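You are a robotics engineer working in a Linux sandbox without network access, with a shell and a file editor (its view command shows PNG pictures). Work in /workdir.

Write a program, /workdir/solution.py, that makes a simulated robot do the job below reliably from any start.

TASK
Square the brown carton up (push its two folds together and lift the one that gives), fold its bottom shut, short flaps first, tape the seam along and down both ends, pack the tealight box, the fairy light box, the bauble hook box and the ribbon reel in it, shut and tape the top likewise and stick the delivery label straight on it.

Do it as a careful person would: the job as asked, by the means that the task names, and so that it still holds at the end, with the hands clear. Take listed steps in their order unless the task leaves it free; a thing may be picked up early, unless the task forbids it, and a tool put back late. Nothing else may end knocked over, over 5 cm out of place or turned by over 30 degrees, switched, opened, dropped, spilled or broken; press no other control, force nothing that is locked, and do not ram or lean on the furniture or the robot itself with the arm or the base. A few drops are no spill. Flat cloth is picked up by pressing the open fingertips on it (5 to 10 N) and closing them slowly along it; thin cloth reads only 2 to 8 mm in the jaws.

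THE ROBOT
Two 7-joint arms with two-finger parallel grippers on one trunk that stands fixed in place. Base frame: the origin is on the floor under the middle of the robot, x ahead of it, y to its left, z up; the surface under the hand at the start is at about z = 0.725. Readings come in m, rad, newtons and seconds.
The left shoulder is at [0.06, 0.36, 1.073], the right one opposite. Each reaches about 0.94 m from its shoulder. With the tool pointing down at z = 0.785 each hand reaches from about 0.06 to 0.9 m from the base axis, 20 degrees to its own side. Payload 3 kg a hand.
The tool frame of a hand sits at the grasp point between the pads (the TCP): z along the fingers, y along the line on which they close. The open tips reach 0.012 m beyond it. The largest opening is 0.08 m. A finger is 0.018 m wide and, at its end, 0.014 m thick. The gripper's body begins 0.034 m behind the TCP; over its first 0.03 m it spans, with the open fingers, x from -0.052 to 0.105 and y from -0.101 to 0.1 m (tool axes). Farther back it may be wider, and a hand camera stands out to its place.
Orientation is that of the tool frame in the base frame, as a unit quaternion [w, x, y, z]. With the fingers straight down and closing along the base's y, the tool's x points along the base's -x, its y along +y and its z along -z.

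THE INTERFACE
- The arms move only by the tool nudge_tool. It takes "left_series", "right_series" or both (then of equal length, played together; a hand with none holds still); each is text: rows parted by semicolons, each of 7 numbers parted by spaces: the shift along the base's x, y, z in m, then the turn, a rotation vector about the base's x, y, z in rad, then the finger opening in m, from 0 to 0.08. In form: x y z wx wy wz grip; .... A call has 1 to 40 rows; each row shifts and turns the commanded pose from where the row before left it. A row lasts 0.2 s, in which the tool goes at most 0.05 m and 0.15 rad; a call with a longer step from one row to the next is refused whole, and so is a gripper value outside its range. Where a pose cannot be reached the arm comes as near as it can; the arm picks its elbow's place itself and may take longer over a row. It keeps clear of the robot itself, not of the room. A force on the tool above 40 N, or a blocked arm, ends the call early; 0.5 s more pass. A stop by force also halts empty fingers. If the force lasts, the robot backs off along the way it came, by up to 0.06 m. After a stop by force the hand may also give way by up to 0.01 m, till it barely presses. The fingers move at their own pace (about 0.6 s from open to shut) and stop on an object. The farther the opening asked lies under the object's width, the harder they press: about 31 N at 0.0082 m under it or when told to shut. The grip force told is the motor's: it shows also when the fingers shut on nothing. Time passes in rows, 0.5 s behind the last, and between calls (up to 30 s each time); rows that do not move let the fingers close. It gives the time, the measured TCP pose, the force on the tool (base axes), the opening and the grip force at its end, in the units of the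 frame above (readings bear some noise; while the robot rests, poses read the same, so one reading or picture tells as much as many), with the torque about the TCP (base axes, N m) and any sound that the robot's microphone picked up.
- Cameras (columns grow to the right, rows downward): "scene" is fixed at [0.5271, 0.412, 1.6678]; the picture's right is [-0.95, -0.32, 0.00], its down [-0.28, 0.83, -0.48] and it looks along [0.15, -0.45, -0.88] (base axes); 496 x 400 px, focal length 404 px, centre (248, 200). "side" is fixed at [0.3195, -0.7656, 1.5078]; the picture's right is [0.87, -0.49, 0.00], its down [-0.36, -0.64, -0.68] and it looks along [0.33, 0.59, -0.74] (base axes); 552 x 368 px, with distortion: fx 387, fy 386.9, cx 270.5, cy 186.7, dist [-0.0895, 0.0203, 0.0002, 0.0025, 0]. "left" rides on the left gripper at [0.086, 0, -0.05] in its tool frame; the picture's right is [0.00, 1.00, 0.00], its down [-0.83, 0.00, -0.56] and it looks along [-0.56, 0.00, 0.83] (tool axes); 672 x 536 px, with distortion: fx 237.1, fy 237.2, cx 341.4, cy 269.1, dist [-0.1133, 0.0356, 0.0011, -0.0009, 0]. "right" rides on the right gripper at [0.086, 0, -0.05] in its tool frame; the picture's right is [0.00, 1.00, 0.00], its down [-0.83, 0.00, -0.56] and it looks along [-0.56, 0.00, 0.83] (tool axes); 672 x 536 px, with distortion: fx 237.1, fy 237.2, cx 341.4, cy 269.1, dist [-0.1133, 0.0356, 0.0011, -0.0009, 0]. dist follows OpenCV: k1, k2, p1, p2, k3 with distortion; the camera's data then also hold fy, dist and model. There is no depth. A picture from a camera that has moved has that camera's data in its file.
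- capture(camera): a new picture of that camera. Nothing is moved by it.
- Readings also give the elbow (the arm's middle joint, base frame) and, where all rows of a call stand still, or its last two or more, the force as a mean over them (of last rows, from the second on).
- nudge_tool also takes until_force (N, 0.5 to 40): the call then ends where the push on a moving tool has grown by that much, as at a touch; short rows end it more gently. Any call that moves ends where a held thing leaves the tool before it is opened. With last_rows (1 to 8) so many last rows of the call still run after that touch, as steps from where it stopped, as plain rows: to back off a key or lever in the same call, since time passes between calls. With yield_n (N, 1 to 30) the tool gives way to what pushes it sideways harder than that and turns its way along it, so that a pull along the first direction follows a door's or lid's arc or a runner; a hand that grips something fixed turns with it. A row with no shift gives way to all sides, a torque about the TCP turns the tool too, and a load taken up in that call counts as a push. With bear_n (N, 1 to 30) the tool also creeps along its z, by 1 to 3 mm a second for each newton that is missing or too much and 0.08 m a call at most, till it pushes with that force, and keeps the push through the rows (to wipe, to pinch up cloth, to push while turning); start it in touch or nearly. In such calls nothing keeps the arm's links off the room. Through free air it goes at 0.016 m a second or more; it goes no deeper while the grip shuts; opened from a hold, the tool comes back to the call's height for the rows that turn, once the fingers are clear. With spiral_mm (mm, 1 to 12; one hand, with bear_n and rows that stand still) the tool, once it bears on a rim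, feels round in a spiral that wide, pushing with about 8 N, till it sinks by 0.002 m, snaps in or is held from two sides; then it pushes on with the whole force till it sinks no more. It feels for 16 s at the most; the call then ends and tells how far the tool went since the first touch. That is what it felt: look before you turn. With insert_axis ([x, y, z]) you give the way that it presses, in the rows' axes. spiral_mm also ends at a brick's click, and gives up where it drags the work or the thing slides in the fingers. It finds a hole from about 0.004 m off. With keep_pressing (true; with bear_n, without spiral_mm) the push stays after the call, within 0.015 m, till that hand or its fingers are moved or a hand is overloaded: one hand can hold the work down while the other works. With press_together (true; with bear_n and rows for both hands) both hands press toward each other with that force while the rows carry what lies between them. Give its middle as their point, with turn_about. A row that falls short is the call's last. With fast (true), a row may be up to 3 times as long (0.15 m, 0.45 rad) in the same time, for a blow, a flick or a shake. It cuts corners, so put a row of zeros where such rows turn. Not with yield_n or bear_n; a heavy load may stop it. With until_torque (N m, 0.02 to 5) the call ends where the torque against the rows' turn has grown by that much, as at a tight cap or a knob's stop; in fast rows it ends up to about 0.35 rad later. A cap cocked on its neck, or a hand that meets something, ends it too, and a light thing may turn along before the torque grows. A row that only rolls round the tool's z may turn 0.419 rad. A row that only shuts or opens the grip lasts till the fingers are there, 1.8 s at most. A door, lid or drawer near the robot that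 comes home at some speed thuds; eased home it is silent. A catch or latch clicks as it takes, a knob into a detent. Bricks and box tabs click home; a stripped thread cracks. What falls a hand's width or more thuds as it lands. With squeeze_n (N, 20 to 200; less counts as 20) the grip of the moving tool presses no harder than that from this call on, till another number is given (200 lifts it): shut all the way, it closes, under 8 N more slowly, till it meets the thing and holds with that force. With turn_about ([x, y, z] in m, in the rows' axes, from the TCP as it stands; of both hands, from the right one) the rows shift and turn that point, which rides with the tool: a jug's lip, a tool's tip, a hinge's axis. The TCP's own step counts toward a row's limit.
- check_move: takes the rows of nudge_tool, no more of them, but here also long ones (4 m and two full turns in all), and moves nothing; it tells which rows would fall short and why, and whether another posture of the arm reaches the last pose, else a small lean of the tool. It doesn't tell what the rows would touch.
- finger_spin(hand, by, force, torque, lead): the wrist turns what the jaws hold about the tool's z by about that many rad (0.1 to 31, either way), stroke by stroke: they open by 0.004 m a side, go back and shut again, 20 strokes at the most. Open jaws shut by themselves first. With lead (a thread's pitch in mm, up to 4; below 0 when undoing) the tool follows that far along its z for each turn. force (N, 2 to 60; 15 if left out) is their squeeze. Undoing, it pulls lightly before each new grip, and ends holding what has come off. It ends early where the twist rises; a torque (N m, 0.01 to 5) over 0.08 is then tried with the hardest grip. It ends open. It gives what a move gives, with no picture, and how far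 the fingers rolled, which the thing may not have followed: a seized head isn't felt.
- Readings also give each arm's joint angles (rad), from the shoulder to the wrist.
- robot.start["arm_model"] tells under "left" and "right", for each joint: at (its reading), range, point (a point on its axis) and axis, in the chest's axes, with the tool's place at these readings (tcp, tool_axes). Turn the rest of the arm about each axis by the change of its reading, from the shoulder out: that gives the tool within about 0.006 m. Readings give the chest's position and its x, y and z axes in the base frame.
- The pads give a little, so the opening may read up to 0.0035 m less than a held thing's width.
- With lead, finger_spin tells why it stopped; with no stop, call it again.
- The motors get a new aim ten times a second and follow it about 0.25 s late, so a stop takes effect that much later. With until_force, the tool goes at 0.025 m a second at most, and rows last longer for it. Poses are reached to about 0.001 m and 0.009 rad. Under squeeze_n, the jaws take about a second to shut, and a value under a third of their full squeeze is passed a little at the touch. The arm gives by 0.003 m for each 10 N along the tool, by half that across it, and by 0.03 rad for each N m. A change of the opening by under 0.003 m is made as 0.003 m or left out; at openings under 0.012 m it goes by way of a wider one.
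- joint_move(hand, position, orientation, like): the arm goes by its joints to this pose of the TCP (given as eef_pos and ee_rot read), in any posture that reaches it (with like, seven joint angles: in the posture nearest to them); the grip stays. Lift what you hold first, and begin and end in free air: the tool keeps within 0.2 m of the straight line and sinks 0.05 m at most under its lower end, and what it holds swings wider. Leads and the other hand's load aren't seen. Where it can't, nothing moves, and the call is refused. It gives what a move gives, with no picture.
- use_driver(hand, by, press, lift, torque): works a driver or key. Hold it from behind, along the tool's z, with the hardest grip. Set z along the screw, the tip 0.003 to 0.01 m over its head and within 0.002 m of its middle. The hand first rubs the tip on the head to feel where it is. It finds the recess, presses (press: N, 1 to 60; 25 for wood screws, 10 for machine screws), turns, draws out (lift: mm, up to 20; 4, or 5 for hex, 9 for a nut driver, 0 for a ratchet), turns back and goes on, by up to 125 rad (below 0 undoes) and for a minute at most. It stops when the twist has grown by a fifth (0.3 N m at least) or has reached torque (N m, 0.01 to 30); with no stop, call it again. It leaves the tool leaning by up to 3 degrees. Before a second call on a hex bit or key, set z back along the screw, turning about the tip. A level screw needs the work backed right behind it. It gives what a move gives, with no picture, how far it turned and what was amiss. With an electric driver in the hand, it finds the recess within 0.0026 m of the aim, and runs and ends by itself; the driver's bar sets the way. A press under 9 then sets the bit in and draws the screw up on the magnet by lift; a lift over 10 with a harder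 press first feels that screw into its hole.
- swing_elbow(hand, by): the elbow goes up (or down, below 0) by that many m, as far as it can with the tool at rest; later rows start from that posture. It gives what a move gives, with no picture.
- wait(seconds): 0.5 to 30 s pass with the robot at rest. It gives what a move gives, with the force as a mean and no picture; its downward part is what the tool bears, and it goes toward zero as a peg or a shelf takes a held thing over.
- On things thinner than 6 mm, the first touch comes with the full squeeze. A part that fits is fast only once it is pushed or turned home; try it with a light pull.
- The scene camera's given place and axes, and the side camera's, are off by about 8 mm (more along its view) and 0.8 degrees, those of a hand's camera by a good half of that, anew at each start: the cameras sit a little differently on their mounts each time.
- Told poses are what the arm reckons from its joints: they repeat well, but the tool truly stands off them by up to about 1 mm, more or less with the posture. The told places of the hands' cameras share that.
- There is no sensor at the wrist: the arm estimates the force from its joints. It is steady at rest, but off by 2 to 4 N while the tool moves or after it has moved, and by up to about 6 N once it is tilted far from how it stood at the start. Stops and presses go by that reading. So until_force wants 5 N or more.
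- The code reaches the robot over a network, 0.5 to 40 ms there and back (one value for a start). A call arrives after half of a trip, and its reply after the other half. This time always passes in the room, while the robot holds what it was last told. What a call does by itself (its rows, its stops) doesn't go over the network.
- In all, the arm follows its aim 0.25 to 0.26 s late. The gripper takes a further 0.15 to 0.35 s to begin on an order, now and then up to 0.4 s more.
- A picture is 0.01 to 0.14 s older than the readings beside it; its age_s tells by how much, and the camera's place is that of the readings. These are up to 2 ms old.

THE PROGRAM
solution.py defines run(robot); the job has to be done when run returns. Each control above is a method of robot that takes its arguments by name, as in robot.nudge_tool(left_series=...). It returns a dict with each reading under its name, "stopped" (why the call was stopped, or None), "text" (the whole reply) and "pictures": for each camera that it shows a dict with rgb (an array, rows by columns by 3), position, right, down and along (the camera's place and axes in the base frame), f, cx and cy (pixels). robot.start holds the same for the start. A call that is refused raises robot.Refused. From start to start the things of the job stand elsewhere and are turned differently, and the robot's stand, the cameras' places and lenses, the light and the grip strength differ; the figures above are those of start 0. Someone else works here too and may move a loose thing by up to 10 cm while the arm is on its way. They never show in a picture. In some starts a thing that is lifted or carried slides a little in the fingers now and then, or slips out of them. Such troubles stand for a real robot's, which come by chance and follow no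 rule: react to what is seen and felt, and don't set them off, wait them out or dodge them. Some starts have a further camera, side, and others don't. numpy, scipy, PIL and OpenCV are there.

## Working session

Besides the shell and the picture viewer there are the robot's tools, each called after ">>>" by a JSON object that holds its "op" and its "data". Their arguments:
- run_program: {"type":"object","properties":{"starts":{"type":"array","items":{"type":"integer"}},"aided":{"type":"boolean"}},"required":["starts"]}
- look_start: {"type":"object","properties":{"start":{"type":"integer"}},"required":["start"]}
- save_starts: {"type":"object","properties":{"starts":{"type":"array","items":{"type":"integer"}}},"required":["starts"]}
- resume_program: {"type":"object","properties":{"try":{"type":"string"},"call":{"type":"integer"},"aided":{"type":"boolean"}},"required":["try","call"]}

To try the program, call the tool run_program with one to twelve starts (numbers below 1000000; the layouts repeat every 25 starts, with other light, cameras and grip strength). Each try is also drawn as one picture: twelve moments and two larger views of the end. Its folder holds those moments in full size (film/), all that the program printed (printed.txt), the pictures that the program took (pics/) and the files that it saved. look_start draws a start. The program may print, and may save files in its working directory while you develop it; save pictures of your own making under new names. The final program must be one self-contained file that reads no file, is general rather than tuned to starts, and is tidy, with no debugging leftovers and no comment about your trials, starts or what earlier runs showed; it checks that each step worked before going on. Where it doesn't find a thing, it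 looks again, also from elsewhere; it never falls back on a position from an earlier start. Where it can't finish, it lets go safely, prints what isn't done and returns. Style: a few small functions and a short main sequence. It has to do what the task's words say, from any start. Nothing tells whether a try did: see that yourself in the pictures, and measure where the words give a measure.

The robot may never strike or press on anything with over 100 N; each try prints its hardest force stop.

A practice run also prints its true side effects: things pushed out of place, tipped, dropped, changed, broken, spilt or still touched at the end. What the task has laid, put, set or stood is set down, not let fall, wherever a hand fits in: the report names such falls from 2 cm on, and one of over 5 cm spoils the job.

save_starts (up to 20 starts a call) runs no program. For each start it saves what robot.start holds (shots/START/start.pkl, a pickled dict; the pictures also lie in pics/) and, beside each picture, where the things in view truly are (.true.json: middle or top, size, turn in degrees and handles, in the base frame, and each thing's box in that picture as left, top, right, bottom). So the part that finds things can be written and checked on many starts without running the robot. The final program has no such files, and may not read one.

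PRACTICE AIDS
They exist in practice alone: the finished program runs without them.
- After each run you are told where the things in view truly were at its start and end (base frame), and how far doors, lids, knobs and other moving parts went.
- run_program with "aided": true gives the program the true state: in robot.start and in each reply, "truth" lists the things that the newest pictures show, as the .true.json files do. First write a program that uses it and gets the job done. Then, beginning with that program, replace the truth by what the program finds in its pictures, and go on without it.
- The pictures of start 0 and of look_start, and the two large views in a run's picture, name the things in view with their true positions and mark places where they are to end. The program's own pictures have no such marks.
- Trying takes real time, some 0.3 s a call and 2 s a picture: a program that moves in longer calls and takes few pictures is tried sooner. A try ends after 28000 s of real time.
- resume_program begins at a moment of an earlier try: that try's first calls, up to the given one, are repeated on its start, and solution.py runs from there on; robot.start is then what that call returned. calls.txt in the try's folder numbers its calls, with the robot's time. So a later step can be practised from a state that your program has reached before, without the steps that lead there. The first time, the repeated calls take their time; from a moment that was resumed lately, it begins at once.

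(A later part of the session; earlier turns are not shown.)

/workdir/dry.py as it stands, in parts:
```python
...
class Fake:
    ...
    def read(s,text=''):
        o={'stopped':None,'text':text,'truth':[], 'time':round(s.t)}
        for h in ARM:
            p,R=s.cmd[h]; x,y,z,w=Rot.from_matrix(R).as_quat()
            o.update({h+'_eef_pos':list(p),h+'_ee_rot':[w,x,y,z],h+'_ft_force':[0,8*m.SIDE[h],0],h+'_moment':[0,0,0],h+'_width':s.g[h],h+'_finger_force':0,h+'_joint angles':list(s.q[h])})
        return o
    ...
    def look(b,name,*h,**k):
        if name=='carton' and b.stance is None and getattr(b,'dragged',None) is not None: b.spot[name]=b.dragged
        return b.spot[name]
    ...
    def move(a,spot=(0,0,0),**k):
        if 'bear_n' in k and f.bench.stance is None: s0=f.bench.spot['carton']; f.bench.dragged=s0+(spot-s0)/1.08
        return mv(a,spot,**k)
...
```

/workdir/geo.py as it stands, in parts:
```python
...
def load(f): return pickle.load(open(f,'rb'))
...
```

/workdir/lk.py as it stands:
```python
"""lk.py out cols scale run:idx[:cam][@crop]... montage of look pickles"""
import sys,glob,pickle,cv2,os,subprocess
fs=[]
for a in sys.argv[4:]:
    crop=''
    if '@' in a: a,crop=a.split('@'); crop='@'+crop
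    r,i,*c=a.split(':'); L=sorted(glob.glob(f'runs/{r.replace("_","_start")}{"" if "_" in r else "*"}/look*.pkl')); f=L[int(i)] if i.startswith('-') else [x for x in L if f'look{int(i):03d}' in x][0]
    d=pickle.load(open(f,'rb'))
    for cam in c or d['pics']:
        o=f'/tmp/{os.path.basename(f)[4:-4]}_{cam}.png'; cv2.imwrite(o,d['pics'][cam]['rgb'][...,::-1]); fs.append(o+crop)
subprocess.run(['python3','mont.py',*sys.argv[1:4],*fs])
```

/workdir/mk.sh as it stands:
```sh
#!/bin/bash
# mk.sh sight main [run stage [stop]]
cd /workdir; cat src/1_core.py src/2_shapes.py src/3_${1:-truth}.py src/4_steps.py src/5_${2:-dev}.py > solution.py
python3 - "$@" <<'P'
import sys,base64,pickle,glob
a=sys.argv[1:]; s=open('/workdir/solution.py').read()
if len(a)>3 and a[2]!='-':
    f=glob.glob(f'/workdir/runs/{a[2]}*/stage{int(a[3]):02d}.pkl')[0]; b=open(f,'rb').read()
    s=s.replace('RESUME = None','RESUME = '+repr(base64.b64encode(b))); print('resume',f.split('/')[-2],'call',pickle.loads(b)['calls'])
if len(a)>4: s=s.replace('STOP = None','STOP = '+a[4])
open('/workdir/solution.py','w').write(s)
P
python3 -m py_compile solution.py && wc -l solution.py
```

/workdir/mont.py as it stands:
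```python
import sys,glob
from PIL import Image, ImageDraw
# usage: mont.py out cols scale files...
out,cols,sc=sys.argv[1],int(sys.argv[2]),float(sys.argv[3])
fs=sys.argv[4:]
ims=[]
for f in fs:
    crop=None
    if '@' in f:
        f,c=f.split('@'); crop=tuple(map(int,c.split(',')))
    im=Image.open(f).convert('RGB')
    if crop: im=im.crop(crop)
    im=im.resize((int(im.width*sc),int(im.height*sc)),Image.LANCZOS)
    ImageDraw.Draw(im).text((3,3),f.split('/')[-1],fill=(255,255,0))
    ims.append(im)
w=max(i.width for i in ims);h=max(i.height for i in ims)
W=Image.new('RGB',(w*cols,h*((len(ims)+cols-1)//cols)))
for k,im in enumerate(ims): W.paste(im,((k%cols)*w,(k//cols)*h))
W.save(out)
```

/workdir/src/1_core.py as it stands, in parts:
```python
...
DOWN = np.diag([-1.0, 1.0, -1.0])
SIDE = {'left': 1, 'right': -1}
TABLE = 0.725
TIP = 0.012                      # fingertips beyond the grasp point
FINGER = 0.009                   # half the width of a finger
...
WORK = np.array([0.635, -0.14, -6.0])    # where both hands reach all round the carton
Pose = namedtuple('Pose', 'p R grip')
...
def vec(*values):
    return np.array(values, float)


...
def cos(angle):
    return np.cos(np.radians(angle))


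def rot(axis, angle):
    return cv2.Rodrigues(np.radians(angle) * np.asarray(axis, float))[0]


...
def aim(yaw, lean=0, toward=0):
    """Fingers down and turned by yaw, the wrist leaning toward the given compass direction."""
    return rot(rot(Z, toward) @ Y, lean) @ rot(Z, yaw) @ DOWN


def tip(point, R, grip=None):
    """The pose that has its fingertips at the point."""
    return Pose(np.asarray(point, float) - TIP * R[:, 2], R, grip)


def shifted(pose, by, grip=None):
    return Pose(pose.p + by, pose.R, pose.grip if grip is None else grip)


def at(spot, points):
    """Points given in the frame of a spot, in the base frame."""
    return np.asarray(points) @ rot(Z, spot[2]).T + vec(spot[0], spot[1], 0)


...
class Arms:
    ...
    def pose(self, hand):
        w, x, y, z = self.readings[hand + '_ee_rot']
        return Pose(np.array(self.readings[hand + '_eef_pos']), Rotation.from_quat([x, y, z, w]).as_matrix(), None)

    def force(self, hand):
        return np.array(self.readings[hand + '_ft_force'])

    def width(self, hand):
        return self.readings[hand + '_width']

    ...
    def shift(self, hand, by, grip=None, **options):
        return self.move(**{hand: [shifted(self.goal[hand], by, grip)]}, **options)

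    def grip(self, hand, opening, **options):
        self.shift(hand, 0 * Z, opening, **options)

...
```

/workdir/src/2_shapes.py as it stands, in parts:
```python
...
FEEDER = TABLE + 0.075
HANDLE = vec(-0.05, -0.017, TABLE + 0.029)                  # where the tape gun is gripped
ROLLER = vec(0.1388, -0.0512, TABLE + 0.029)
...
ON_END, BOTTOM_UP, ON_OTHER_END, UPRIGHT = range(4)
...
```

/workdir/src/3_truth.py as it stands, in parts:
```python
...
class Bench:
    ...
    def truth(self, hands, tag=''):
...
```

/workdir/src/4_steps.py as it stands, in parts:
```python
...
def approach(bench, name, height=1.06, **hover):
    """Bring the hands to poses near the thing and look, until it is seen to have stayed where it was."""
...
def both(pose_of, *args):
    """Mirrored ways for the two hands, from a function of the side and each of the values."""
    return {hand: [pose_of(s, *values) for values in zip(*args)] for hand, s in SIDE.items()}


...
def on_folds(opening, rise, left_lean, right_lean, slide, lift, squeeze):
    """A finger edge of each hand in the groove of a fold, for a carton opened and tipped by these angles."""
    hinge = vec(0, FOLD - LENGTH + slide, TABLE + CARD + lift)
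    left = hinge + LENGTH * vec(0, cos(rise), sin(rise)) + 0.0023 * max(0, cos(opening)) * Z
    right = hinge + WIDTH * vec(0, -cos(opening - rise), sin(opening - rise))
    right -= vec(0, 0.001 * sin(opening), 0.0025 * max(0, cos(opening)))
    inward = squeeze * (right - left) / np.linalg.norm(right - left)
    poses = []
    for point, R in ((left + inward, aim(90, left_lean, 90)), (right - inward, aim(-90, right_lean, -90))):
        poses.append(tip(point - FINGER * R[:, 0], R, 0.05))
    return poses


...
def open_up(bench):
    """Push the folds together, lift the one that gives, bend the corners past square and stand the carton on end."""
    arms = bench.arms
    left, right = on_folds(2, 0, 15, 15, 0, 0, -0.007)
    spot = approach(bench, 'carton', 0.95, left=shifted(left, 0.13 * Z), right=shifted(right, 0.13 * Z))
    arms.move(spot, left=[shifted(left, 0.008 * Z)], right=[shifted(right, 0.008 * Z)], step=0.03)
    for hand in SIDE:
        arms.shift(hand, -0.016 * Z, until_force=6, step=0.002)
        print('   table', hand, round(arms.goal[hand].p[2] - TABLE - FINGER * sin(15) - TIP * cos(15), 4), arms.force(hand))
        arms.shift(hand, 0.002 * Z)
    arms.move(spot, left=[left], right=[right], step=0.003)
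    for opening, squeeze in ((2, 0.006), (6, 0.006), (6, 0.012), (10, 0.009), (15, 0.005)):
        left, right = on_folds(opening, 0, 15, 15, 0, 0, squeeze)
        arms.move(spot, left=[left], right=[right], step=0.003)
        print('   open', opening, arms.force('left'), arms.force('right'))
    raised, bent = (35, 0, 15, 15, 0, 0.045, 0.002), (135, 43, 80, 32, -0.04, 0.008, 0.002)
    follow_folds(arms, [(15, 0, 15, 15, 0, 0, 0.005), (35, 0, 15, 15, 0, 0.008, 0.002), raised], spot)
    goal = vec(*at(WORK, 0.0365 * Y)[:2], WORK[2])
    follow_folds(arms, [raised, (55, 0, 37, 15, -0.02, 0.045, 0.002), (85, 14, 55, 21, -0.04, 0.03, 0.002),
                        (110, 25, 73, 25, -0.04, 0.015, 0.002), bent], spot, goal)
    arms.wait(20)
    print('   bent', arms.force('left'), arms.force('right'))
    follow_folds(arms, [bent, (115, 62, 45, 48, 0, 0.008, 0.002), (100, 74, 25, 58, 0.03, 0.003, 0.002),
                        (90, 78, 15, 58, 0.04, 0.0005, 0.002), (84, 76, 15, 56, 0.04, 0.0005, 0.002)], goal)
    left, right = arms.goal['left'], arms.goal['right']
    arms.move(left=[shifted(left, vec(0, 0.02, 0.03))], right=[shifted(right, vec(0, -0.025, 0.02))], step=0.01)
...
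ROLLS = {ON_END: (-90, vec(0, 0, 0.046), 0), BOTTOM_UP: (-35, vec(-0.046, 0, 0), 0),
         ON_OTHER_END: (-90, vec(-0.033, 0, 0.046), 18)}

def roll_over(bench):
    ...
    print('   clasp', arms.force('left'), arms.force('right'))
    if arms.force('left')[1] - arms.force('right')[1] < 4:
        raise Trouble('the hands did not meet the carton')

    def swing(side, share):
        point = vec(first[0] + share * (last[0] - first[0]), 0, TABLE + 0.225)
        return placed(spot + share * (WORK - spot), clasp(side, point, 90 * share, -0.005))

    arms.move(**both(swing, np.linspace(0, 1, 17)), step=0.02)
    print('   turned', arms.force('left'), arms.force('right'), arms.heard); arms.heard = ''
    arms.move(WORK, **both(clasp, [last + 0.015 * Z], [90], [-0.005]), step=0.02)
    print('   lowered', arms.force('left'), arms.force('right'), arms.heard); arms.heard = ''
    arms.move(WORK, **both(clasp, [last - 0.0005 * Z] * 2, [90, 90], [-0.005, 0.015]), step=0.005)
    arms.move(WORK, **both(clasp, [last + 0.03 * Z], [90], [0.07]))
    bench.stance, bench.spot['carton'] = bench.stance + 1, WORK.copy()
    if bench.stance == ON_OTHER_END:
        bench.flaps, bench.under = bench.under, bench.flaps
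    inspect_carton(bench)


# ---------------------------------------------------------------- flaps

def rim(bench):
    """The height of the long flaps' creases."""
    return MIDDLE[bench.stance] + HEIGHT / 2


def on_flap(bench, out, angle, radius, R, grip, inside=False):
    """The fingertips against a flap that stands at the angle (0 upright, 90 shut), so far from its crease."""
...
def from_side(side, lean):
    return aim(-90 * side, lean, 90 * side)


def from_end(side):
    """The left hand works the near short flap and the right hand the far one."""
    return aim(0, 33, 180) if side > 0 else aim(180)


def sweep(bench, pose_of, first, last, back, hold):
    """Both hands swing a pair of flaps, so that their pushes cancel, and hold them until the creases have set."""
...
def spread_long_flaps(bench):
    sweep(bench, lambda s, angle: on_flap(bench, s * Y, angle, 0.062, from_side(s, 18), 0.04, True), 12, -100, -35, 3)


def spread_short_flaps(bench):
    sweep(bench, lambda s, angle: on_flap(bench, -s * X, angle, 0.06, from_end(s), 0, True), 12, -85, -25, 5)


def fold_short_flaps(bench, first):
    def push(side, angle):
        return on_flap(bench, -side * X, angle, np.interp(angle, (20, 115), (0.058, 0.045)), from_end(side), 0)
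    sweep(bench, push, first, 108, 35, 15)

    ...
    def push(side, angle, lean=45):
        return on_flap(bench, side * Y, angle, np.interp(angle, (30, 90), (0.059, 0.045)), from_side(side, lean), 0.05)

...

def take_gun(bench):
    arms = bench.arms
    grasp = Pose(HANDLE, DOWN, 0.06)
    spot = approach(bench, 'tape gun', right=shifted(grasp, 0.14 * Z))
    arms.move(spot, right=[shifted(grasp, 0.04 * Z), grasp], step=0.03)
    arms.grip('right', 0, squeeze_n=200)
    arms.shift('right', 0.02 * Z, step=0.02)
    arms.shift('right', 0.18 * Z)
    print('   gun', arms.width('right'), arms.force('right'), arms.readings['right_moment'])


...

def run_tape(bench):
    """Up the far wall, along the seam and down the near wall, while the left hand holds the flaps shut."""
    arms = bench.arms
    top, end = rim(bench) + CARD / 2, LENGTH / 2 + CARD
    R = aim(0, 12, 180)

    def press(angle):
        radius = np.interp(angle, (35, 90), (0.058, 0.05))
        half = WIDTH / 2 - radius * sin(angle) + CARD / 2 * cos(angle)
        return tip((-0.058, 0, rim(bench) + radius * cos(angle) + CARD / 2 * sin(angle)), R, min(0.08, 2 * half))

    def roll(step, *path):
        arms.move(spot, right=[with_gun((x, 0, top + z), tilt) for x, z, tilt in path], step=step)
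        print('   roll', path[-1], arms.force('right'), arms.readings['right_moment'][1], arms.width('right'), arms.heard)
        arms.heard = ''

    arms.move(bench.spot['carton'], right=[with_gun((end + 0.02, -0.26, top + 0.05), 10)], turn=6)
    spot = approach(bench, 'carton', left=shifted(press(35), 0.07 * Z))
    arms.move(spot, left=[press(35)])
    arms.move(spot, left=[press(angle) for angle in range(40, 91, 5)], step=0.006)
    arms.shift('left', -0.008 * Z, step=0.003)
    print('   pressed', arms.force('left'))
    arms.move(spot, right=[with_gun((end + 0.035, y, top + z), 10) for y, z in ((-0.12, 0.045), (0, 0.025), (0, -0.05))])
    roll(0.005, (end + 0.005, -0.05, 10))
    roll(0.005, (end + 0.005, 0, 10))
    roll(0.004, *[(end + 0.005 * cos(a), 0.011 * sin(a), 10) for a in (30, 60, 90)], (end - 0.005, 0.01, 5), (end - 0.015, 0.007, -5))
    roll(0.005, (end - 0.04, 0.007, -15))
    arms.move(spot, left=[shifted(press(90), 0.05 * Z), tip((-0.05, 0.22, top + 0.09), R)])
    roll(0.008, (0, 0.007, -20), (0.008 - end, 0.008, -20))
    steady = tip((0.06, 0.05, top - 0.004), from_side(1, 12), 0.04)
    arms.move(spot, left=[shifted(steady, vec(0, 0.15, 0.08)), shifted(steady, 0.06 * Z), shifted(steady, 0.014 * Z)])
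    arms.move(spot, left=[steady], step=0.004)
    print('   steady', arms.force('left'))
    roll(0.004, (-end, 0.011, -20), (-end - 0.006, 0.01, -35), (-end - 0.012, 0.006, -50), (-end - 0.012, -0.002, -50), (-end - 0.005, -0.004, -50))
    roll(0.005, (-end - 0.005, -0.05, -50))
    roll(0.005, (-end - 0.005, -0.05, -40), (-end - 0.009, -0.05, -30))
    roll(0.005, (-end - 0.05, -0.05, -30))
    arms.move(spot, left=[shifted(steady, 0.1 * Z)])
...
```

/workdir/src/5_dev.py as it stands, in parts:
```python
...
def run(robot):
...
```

View /tmp/m.png

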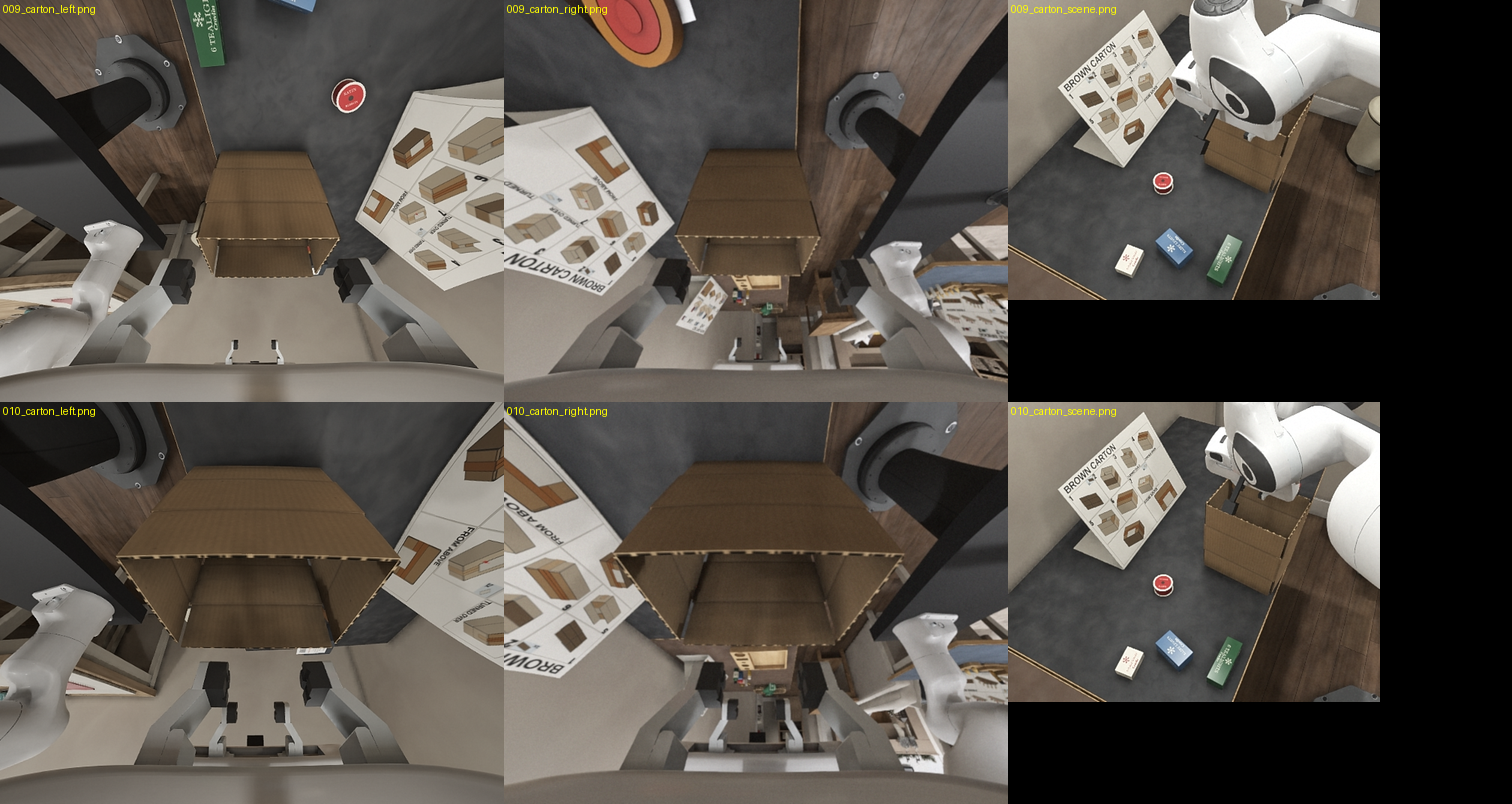

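```bash
cd /workdir && python3 - <<'E'
import pickle,glob,numpy as np
for r in ('046_start18','047_start7'):
    for f in sorted(glob.glob(f'runs/{r}/look*gun.pkl')):
        d=pickle.load(open(f,'rb')); t=d['truth'].get('red tape gun'); print(f,t and {k:t[k] for k in t if k not in('box',)})
E
cat dev/e_tape1.py | head -60; python3 mont.py /tmp/m.png 3 1.0 runs/047_start7/film/06_218s.png runs/047_start7/film/07_243s.png runs/047_start7/film/08_318s.png
```

```text
runs/046_start18/look015_tape_gun.pkl {'name': 'red tape gun', 'centre': [0.725, -0.483, 0.754], 'size': [0.307, 0.125, 0.058], 'yaw': 5.0, 'tilt': 0, 'foot_top_z': [0.725, 0.783], 'handles': [[0.633, -0.508, 0.754]]}
runs/046_start18/look017_tape_gun.pkl {'name': 'red tape gun', 'centre': [0.728, -0.485, 0.754], 'size': [0.307, 0.125, 0.058], 'yaw': 5.0, 'tilt': 0, 'foot_top_z': [0.725, 0.783], 'handles': [[0.637, -0.51, 0.754]]}
runs/047_start7/look017_tape_gun.pkl {'name': 'red tape gun', 'centre': [0.769, -0.429, 0.754], 'size': [0.307, 0.125, 0.058], 'yaw': -4.0, 'tilt': 0, 'foot_top_z': [0.725, 0.783], 'handles': [[0.674, -0.44, 0.754]]}
runs/047_start7/look019_tape_gun.pkl {'name': 'red tape gun', 'centre': [0.774, -0.427, 0.754], 'size': [0.307, 0.125, 0.058], 'yaw': -4.0, 'tilt': 0, 'foot_top_z': [0.725, 0.783], 'handles': [[0.68, -0.438, 0.754]]}
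def gsay(b, tag=''):
    R = b.R('right'); p = b.pos('right') + R @ RO
    T = truth(b)
    extra = [l[7:] for l in b.last['text'].split('\n') if 'heard' in l]
    print(tag, p.round(3), 'F', b.F('right').round().astype(int), 'My', b.last['right_moment'][1], 'w', b.last['right_width'], T.get('brown carton', {}).get('centre'), *extra)
def run(robot):
    b = Bot(robot)
    cap(b, 'scene')
    cx, cy, rim = 0.630, -0.141, 0.9025
    top = rim + 0.0018
    def A(tag): 
        T = truth(b); print(tag, [T['brown carton ' + n]['now'] if 'brown carton ' + n in T else None for n in ('front bottom flap', 'back bottom flap', 'front top flap')], T.get('brown carton', {}).get('centre'), b.F('left').round())
    RL = rot(Y, -12) @ DOWN
    def both(a, r):
        t = np.radians(a); y = 0.075 - r * np.sin(t) + 0.0018 * np.cos(t); z = rim + r * np.cos(t) + 0.0018 * np.sin(t)
        return (V(cx - 0.05, cy + 0.0015, z) - 0.012 * RL[:, 2], RL, min(0.08, 2 * y))
    b.move(left=[both(40, 0.058)])
    b.move(0.006, left=[both(a, np.interp(a, [40, 90], [0.058, 0.05])) for a in range(45, 91, 5)])
    b.by('left', -0.008 * Z, step=0.003); A('press')
    xf, xn = 0.743, 0.516
    P = lambda x, z, a: gun(V(x, cy - 0.028 * (x - cx), z), a)
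    b.move(right=[gun(V(xf + 0.04, cy - 0.12, 0.95), 10), P(xf + 0.04, 0.93, 10), P(xf + 0.03, top - 0.05, 10)]); gsay(b, 'near')
    b.move(0.005, right=[P(xf + 0.005, top - 0.05, 10)]); gsay(b, 'wall')
    b.move(0.005, right=[P(xf + 0.005, top, 10)]); gsay(b, 'up')
    b.move(0.004, right=[P(xf + 0.005 * np.cos(t), top + 0.011 * np.sin(t), 10) for t in np.radians([30, 60, 90])] + [P(xf - 0.005, top + 0.010, 5), P(xf - 0.015, top + 0.007, -5)]); gsay(b, 'corner')
    b.move(0.005, right=[P(xf - 0.04, top + 0.007, -15)]); gsay(b, 'top')
    b.move(left=[(b.cmd['left'][0] + 0.05 * Z,), (V(cx - 0.05, cy + 0.22, 1.0),)]); A('left off'); gsay(b)
    for x in (cx, cx - 0.05):
        b.move(0.008, right=[P(x, top + 0.007, -20)]); gsay(b, 'top')
    b.move(0.008, right=[P(xn + 0.015, top + 0.007, -40)]); gsay(b, 'end')
    R2 = rot(X, -12) @ rot(Z, -90) @ DOWN
    b.move(left=[(V(cx + 0.05, cy + 0.2, 0.98), R2, 0.04), (V(cx + 0.05, cy + 0.045, 0.98),), (V(cx + 0.05, cy + 0.045, top + 0.02),)])
    b.move(0.004, left=[(V(cx + 0.05, cy + 0.045, top + 0.012 - 0.005),)]); A('held')
    b.move(0.004, right=[P(xn - 0.005 * np.cos(t), top + 0.009 * np.sin(t), -50) for t in np.radians([90, 60, 30, 0])]); gsay(b, 'corner')
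    for dz in (0.025, 0.05):
        b.move(0.005, right=[P(xn - 0.005, top - dz, -50)]); gsay(b, 'down')
    cap(b, 'scene', 's0'); cap(b, 'side', 's1')
    for a in (-40, -30, -20):
        gap = max(0.012, 0.0288 * np.sin(np.radians(a + 90 - 25.5)))
        b.move(0.005, right=[P(xn - gap + 0.007, top - 0.05, a)]); gsay(b, a)
    b.move(0.005, right=[P(xn - 0.03, top - 0.05, -20)]); gsay(b, 'off')
    b.move(0.005, right=[P(xn - 0.06, top - 0.05, -20)]); gsay(b, 'off')
    cap(b, 'scene', 's2'); cap(b, 'side', 's3'); print([k for k in truth(b) if 'brown' not in k])
```

View /tmp/m.png

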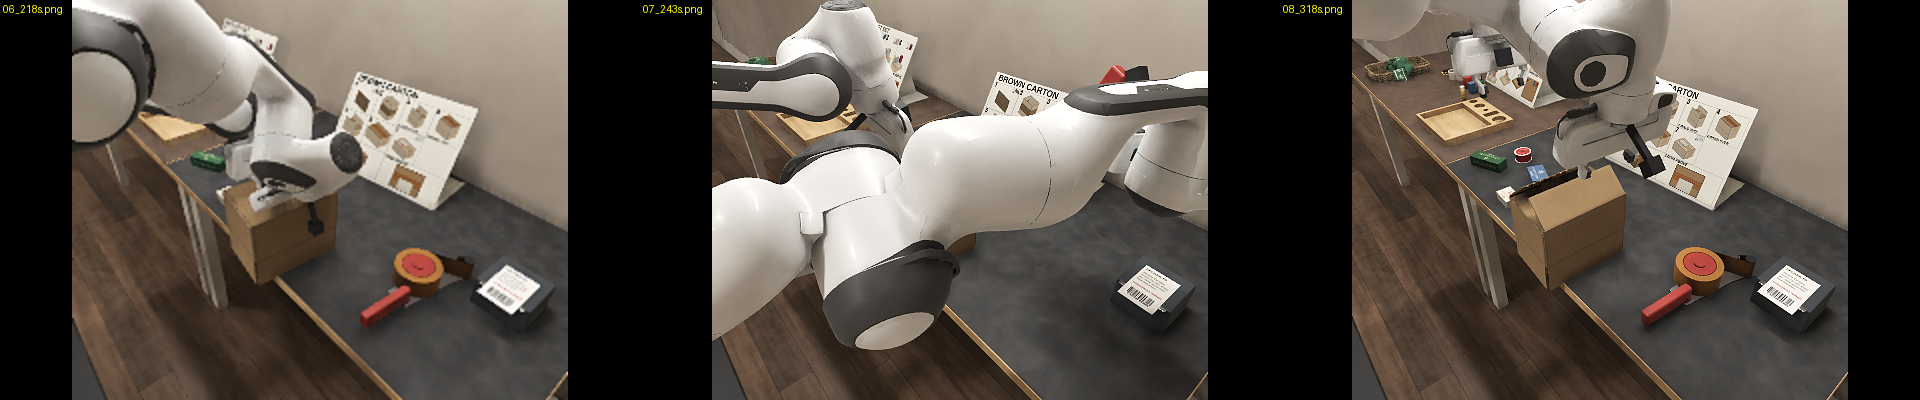

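```bash
cd /workdir && python3 - <<'E'
import pickle,glob,numpy as np
np.set_printoptions(suppress=True,precision=4)
for f in ('046_start18/look016_carton','047_start7/look018_carton'):
    d=pickle.load(open(f'runs/{f}.pkl','rb')); t=d['truth'].get('red tape gun'); print(f,t and {k:t[k] for k in t if k not in('box',)})
    p,R,_=d['goal']['right']; print(d['readings']['right_finger_force'], d['readings']['right_joint angles'],d['readings']['right_eef_pos'],p)
    if t: print('centre in tool',(np.array(t['centre'])-p)@R,'handle',(np.array(t['handles'][0])-p)@R)
E
python3 lk.py /tmp/m.png 2 1.0 046_18:16 047_7:18
```

```text
046_start18/look016_carton {'name': 'red tape gun', 'centre': [0.812, -0.423, 1.08], 'size': [0.307, 0.125, 0.058], 'yaw': 172.0, 'tilt': 90, 'foot_top_z': [0.918, 1.242], 'handles': [[0.811, -0.423, 1.175]]}
42.7 [-0.553, 0.918, 0.325, 1.0, 1.255, 1.721, 1.424] [0.8039, -0.4223, 1.1346] [ 0.8042 -0.418   1.1342]
centre in tool [-0.052   0.0176 -0.0042] handle [ 0.0414  0.0001 -0.0043]
047_start7/look018_carton {'name': 'red tape gun', 'centre': [0.823, -0.392, 1.082], 'size': [0.307, 0.125, 0.058], 'yaw': 109.0, 'tilt': 112, 'foot_top_z': [0.92, 1.244], 'handles': [[0.818, -0.426, 1.17]]}
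25.2 [-0.552, 0.979, 0.389, 0.918, 1.197, 1.71, 1.471] [0.8125, -0.4102, 1.1325] [ 0.813  -0.4099  1.1342]
centre in tool [-0.05    0.0173  0.0187] handle [ 0.0363  0.     -0.0156]
```

View /tmp/m.png

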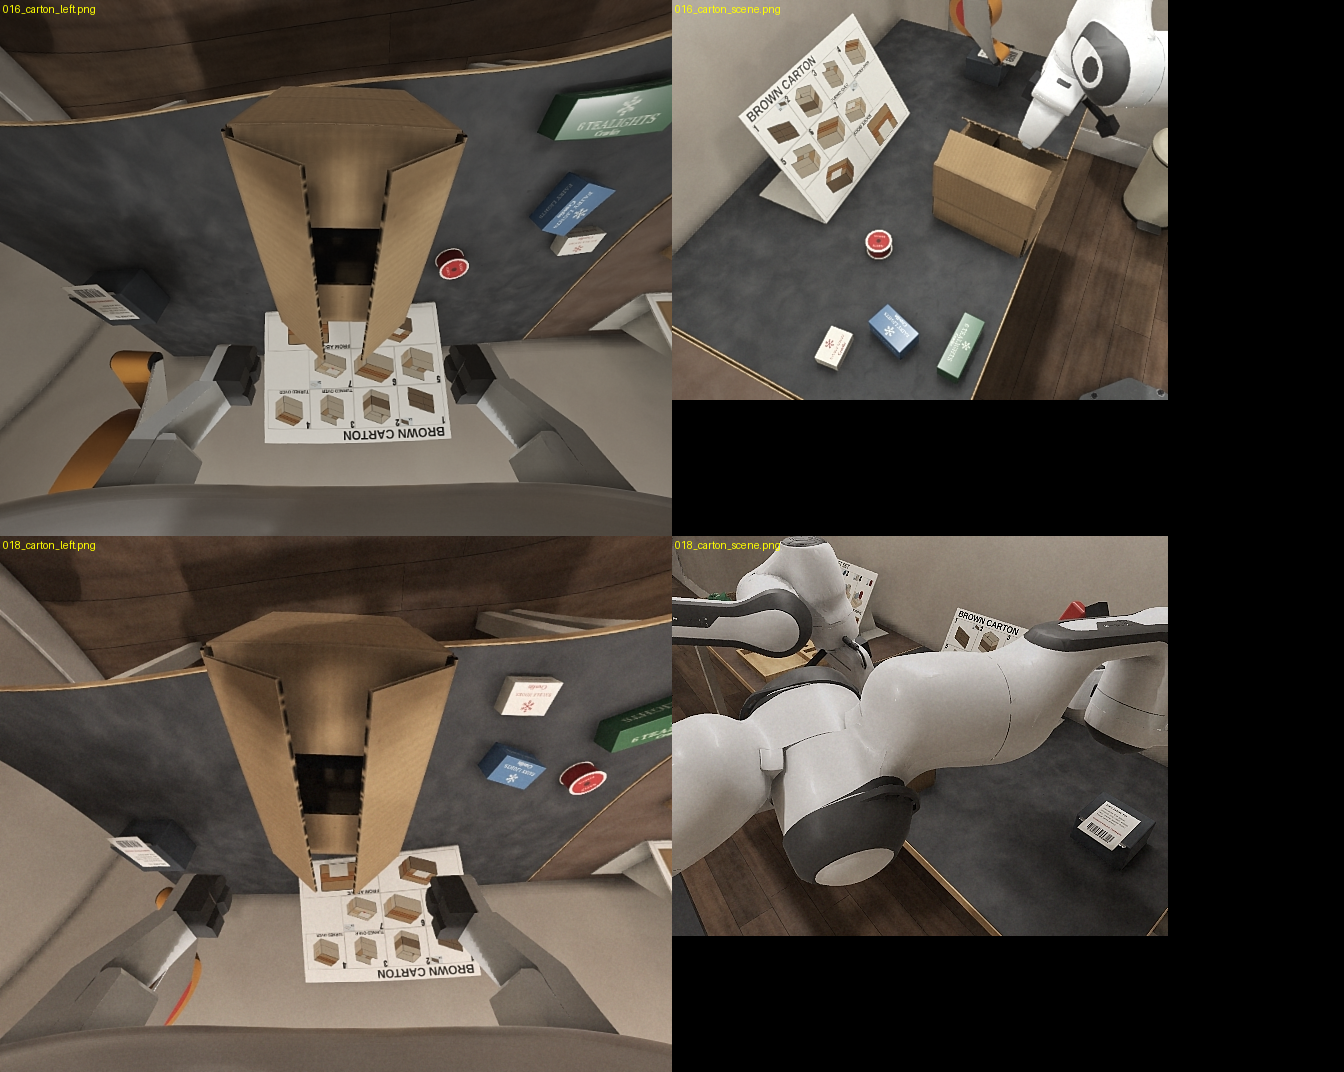

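```bash
cd /workdir
python3 - <<'E'
s=open('src/4_steps.py').read()
s=s.replace("+ 0.0023 * max(0, cos(opening)) * Z","+ 0.0007 * max(0, cos(opening)) * Z")
s=s.replace("on_folds(2, 0, 15, 15, 0, 0, -0.007)","on_folds(2, 0, 10, 15, 0, 0, -0.007)")
old=s[s.index("    for hand in SIDE:\n        arms.shift(hand, -0.016"):s.index("    raised, bent =")]
new='''    error = {}
    for hand in SIDE:
        arms.shift(hand, -0.016 * Z, until_force=6, step=0.002)
        p, R, _ = arms.goal[hand]
        error[hand] = np.clip(p[2] + TIP * R[2, 2] - FINGER * abs(R[2, 0]) - TABLE - 0.0002, -0.002, 0.002) * Z
        print('   table', hand, error[hand][2].round(4), arms.force(hand))
        arms.shift(hand, 0.002 * Z)
    for opening, squeeze in ((2, -0.007), (2, 0.006), (6, 0.006), (6, 0.011), (10, 0.009), (15, 0.005)):
        poses = on_folds(opening, 0, 10, 15, 0, 0, squeeze)
        arms.move(spot, **{hand: [shifted(pose, error[hand])] for hand, pose in zip(SIDE, poses)}, step=0.003)
        print('   open', opening, arms.force('left'), arms.force('right'))
'''
s=s.replace(old,new)
s=s.replace("[(15, 0, 15, 15, 0, 0, 0.005), (35,","[(15, 0, 10, 15, 0, 0, 0.005), (35,")
s=s.replace("    goal = vec(*at(WORK, 0.0365","    print('   raised', arms.force('left'), arms.force('right'))\n    goal = vec(*at(WORK, 0.0365")
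s=s.replace('''    sweep(bench, lambda s, angle: on_flap(bench, s * Y, angle, 0.062, from_side(s, 18), 0.04, True), 12, -100, -35, 3)''',
'''    def push(side, angle):
        return on_flap(bench, side * Y, angle, np.interp(angle, (-100, -60, 0), (0.047, 0.051, 0.066)), from_side(side, 15), 0.04, True)
    sweep(bench, push, 12, -100, -35, 3)''')
s=s.replace('''    sweep(bench, lambda s, angle: on_flap(bench, -s * X, angle, 0.06, from_end(s), 0, True), 12, -85, -25, 5)''',
'''    def push(side, angle):
        return on_flap(bench, -side * X, angle, np.interp(angle, (-85, 0), (0.05, 0.066)), from_end(side, 15), 0, True)
    sweep(bench, push, 12, -85, -25, 5)''')
s=s.replace("def from_end(side):","def from_end(side, lean):").replace("aim(0, 33, 180) if side","aim(0, lean, 180) if side").replace("(0.058, 0.045)), from_end(side), 0)","(0.058, 0.045)), from_end(side, 33), 0)")
s=s.replace("ON_OTHER_END: (-90, vec(-0.033, 0, 0.046), 18)","ON_OTHER_END: (-90, vec(-0.022, 0, 0.046), 18)")
s=s.replace('''    arms.move(**both(swing, np.linspace(0, 1, 17)), step=0.02)
''','''    if bench.stance == ON_OTHER_END:
        for a, b in ((0, 0), (1, 5), (6, 10), (11, 16)):
            arms.move(**both(swing, np.arange(a, b + 1) / 16), step=0.02)
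            T = bench.truth([], 'swing'); t = T.get('brown carton') or T.get('brown carton back wall')
            print('   swing', b, arms.force('left'), arms.force('right'), t and (t['name'], t['centre'], t['yaw'], t['tilt']), arms.pose('left').p)
    else:
        arms.move(**both(swing, np.linspace(0, 1, 17)), step=0.02)
''')
old=s[s.index("def take_gun"):s.index("def run_tape")]
new='''# The hand leans back until the handle's tail all but rests against it, so that the nose cannot droop.
GUN_GRASP = Pose(HANDLE, aim(0, 20, 180), 0.05)


def take_gun(bench):
    arms = bench.arms
    spot = approach(bench, 'tape gun', right=shifted(GUN_GRASP._replace(R=DOWN), 0.14 * Z))
    arms.move(spot, right=[shifted(GUN_GRASP, 0.05 * Z), shifted(GUN_GRASP, 0.01 * Z)], step=0.03)
    arms.move(spot, right=[GUN_GRASP], step=0.004)
    print('   at gun', arms.force('right'))
    arms.grip('right', 0, squeeze_n=200)
    gun_report(bench, 'gun gripped')
    arms.shift('right', 0.02 * Z, step=0.01)
    arms.shift('right', 0.18 * Z, step=0.03)
    gun_report(bench, 'gun lifted')


def gun_report(bench, tag, hands=('right',)):
    arms = bench.arms
    t = bench.truth(hands, tag).get('red tape gun')
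    p, R, _ = arms.pose('right')
    if t:
        c, h = (np.array(t['centre']) - p) @ R, (np.array(t['handles'][0]) - p) @ R
        print('   ' + tag, arms.width('right'), arms.readings['right_finger_force'], 'centre', c.round(4), 'droop', np.degrees(np.arctan2(c[2] - h[2], h[0] - c[0])).round(1), 'twist', np.degrees(np.arctan2(c[1] - h[1], np.hypot(c[2] - h[2], h[0] - c[0]))).round(1))


def put_gun_back(bench):
    arms = bench.arms
    spot, grasp = bench.spot['tape gun'], GUN_GRASP._replace(grip=None)
    arms.move(turn=6, right=[shifted(arms.goal['right'], (rim(bench) + 0.26 - arms.goal['right'].p[2]) * Z)])
    arms.move(WORK, right=[with_gun((-0.03, -0.3, rim(bench) + 0.03), 0)], turn=6)
    arms.move(spot, right=[shifted(grasp, 0.22 * Z), shifted(grasp, 0.03 * Z)], turn=6)
    gun_report(bench, 'gun back')
    arms.move(spot, right=[shifted(grasp, 0.0005 * Z)], step=0.005)
    arms.grip('right', 0.05)
    arms.shift('right', 0.15 * Z)
    print('   gun was', spot, 'is', bench.look('tape gun', 'right'))


def with_gun(point, tilt):
    """The pose that has the gun's roller at the point, its nose swung from straight down toward the robot."""
    gun = rot(Y, tilt) @ aim(-90, 90, -90) @ DOWN
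    return Pose(np.asarray(point, float) - gun @ (ROLLER - HANDLE), gun @ GUN_GRASP.R, None)


'''
s=s.replace(old,new)
s=s.replace("""    arms.move(spot, left=[press(35)])
""","""    gun_report(bench, 'gun staged', SIDE)
    arms.move(spot, left=[press(35)])
""")
s=s.replace("""    roll(0.005, (end + 0.005, 0, 10))
""","""    roll(0.005, (end + 0.005, 0, 10))
    gun_report(bench, 'gun on wall')
""")
s=s.replace("""    steady = tip(""","""    gun_report(bench, 'gun on top')
    steady = tip(""")
open('src/4_steps.py','w').write(s)
s=open('src/2_shapes.py').read()
s=s.replace("HANDLE = vec(-0.05,","HANDLE = vec(-0.043,")
open('src/2_shapes.py','w').write(s)
s=open('src/5_dev.py').read()
s=s.replace("def run(robot):","def print(*a):\n    with open('log.txt', 'a') as f: f.write(' '.join(map(str, a)) + '\\n')\n\ndef run(robot):")
open('src/5_dev.py','w').write(s)
E
sed -i "s/    if quiet: m.print=.*/    m.print=(lambda *a,**k: print(*a) if str(a[0]).startswith(('   bring','   drag','TROUBLE')) else None) if quiet else print/" dry.py
./mk.sh truth dev && python3 dry.py 18 7 2>&1 | cut -c1-170 | tail -50
```

```text
949 solution.py
!! hit (np.float64(0.007), 'right', 'tape gun') tape:714/take_gun:636/f:924
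!! arms near (np.float64(-0.003), np.float64(-0.003), np.float64(0.061)) tape:715/run_tape:697/roll:681/f:924
!! arms near (np.float64(-0.006), np.float64(-0.006), np.float64(0.049)) tape:715/run_tape:698/f:924
!! hit (np.float64(-0.002), 'right', 'tape gun') tape:716/put_gun_back:657/f:924
!! hit (np.float64(-0.002), 'right', 'tape gun') tape:716/put_gun_back:658/f:924
!! stick_label:891/f:924 right short 0.009 at [ 0.648 -0.355  0.99 ] [ 0.54  0.24 -0.53  2.54  0.   -0.55 -1.43]
!! arms near (np.float64(0.008), np.float64(0.008), np.float64(0.068)) stick_label:896/f:924
!! arms near (np.float64(0.01), np.float64(0.01), np.float64(0.069)) stick_label:897/f:924
!! arms near (np.float64(0.022), np.float64(0.022), np.float64(0.072)) stick_label:899/f:924
!! arms near (np.float64(0.025), np.float64(0.025), np.float64(0.075)) stick_label:900/f:924
start 18 done 238 calls 675 s
   drag goal [ 0.64 -0.14 -8.  ] room 0.01 got [ 0.642 -0.139 -7.222]
   bring ribbon reel left [ -17.  -31.    0. -209.] [  0.79   0.31 -49.  ]
!! arms near (np.float64(0.023), np.float64(0.059), np.float64(0.023)) shut_flaps:616/fold_short_flaps:586/sweep:564/f:924
!! arms near (np.float64(0.022), np.float64(0.059), np.float64(0.022)) shut_flaps:616/fold_short_flaps:586/sweep:567/f:924
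!! arms near (np.float64(0.024), np.float64(0.103), np.float64(0.024)) shut_flaps:616/fold_short_flaps:586/sweep:568/f:924
!! arms near (np.float64(0.019), np.float64(0.102), np.float64(0.019)) shut_flaps:617/inspect_carton:394/approach:384/f:924
!! arms near (np.float64(0.026), np.float64(0.026), np.float64(0.027)) shut_flaps:618/fold_long_flaps:604/f:924
!! arms near (np.float64(0.028), np.float64(0.029), np.float64(0.028)) shut_flaps:618/fold_long_flaps:605/f:924
!! arms near (np.float64(0.021), np.float64(0.021), np.float64(0.029)) shut_flaps:618/fold_long_flaps:609/f:924
!! arms near (np.float64(0.021), np.float64(0.021), np.float64(0.03)) shut_flaps:618/fold_long_flaps:611/f:924
!! hit (np.float64(0.007), 'right', 'tape gun') tape:714/take_gun:631/f:924
!! hit (np.float64(-0.003), 'right', 'tape gun') tape:714/take_gun:632/f:924
!! hit (np.float64(-0.003), 'right', 'tape gun') tape:714/take_gun:634/f:924
!! hit (np.float64(0.007), 'right', 'tape gun') tape:714/take_gun:636/f:924
!! arms near (np.float64(-0.005), np.float64(-0.005), np.float64(0.056)) tape:715/run_tape:697/roll:681/f:924
!! arms near (np.float64(-0.008), np.float64(-0.008), np.float64(0.045)) tape:715/run_tape:698/f:924
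!! hit (np.float64(-0.002), 'right', 'tape gun') tape:716/put_gun_back:657/f:924
!! hit (np.float64(-0.002), 'right', 'tape gun') tape:716/put_gun_back:658/f:924
!! arms near (np.float64(-0.0), np.float64(0.089), np.float64(-0.0)) spread_short_flaps:580/sweep:562/approach:384/f:924
!! arms near (np.float64(0.013), np.float64(0.089), np.float64(0.013)) spread_short_flaps:580/sweep:563/f:924
!! arms near (np.float64(0.024), np.float64(0.101), np.float64(0.024)) spread_short_flaps:580/sweep:564/f:924
!! arms near (np.float64(0.027), np.float64(0.169), np.float64(0.027)) ready:939/inspect_carton:394/approach:384/f:924
!! arms near (np.float64(0.026), np.float64(0.026), np.float64(0.027)) shut_flaps:618/fold_long_flaps:604/f:924
!! arms near (np.float64(0.028), np.float64(0.029), np.float64(0.028)) shut_flaps:618/fold_long_flaps:605/f:924
!! arms near (np.float64(0.021), np.float64(0.021), np.float64(0.029)) shut_flaps:618/fold_long_flaps:609/f:924
!! arms near (np.float64(0.021), np.float64(0.021), np.float64(0.029)) shut_flaps:618/fold_long_flaps:611/f:924
!! hit (np.float64(0.007), 'right', 'tape gun') tape:714/take_gun:631/f:924
!! hit (np.float64(-0.003), 'right', 'tape gun') tape:714/take_gun:632/f:924
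!! hit (np.float64(-0.003), 'right', 'tape gun') tape:714/take_gun:634/f:924
!! hit (np.float64(0.007), 'right', 'tape gun') tape:714/take_gun:636/f:924
!! arms near (np.float64(-0.005), np.float64(-0.005), np.float64(0.056)) tape:715/run_tape:697/roll:681/f:924
!! arms near (np.float64(-0.008), np.float64(-0.008), np.float64(0.045)) tape:715/run_tape:698/f:924
!! hit (np.float64(-0.002), 'right', 'tape gun') tape:716/put_gun_back:657/f:924
!! hit (np.float64(-0.002), 'right', 'tape gun') tape:716/put_gun_back:658/f:924
!! arms near (np.float64(0.007), np.float64(0.007), np.float64(0.067)) stick_label:896/f:924
!! arms near (np.float64(0.006), np.float64(0.006), np.float64(0.067)) stick_label:897/f:924
!! arms near (np.float64(0.017), np.float64(0.017), np.float64(0.07)) stick_label:899/f:924
!! arms near (np.float64(0.021), np.float64(0.021), np.float64(0.073)) stick_label:900/f:924
start 7 done 246 calls 694 s
```

```bash
cd /workdir && sed -i 's/from_end(side, 15)/from_end(side, 25)/' src/4_steps.py && ./mk.sh truth dev
```

```text
949 solution.py
```

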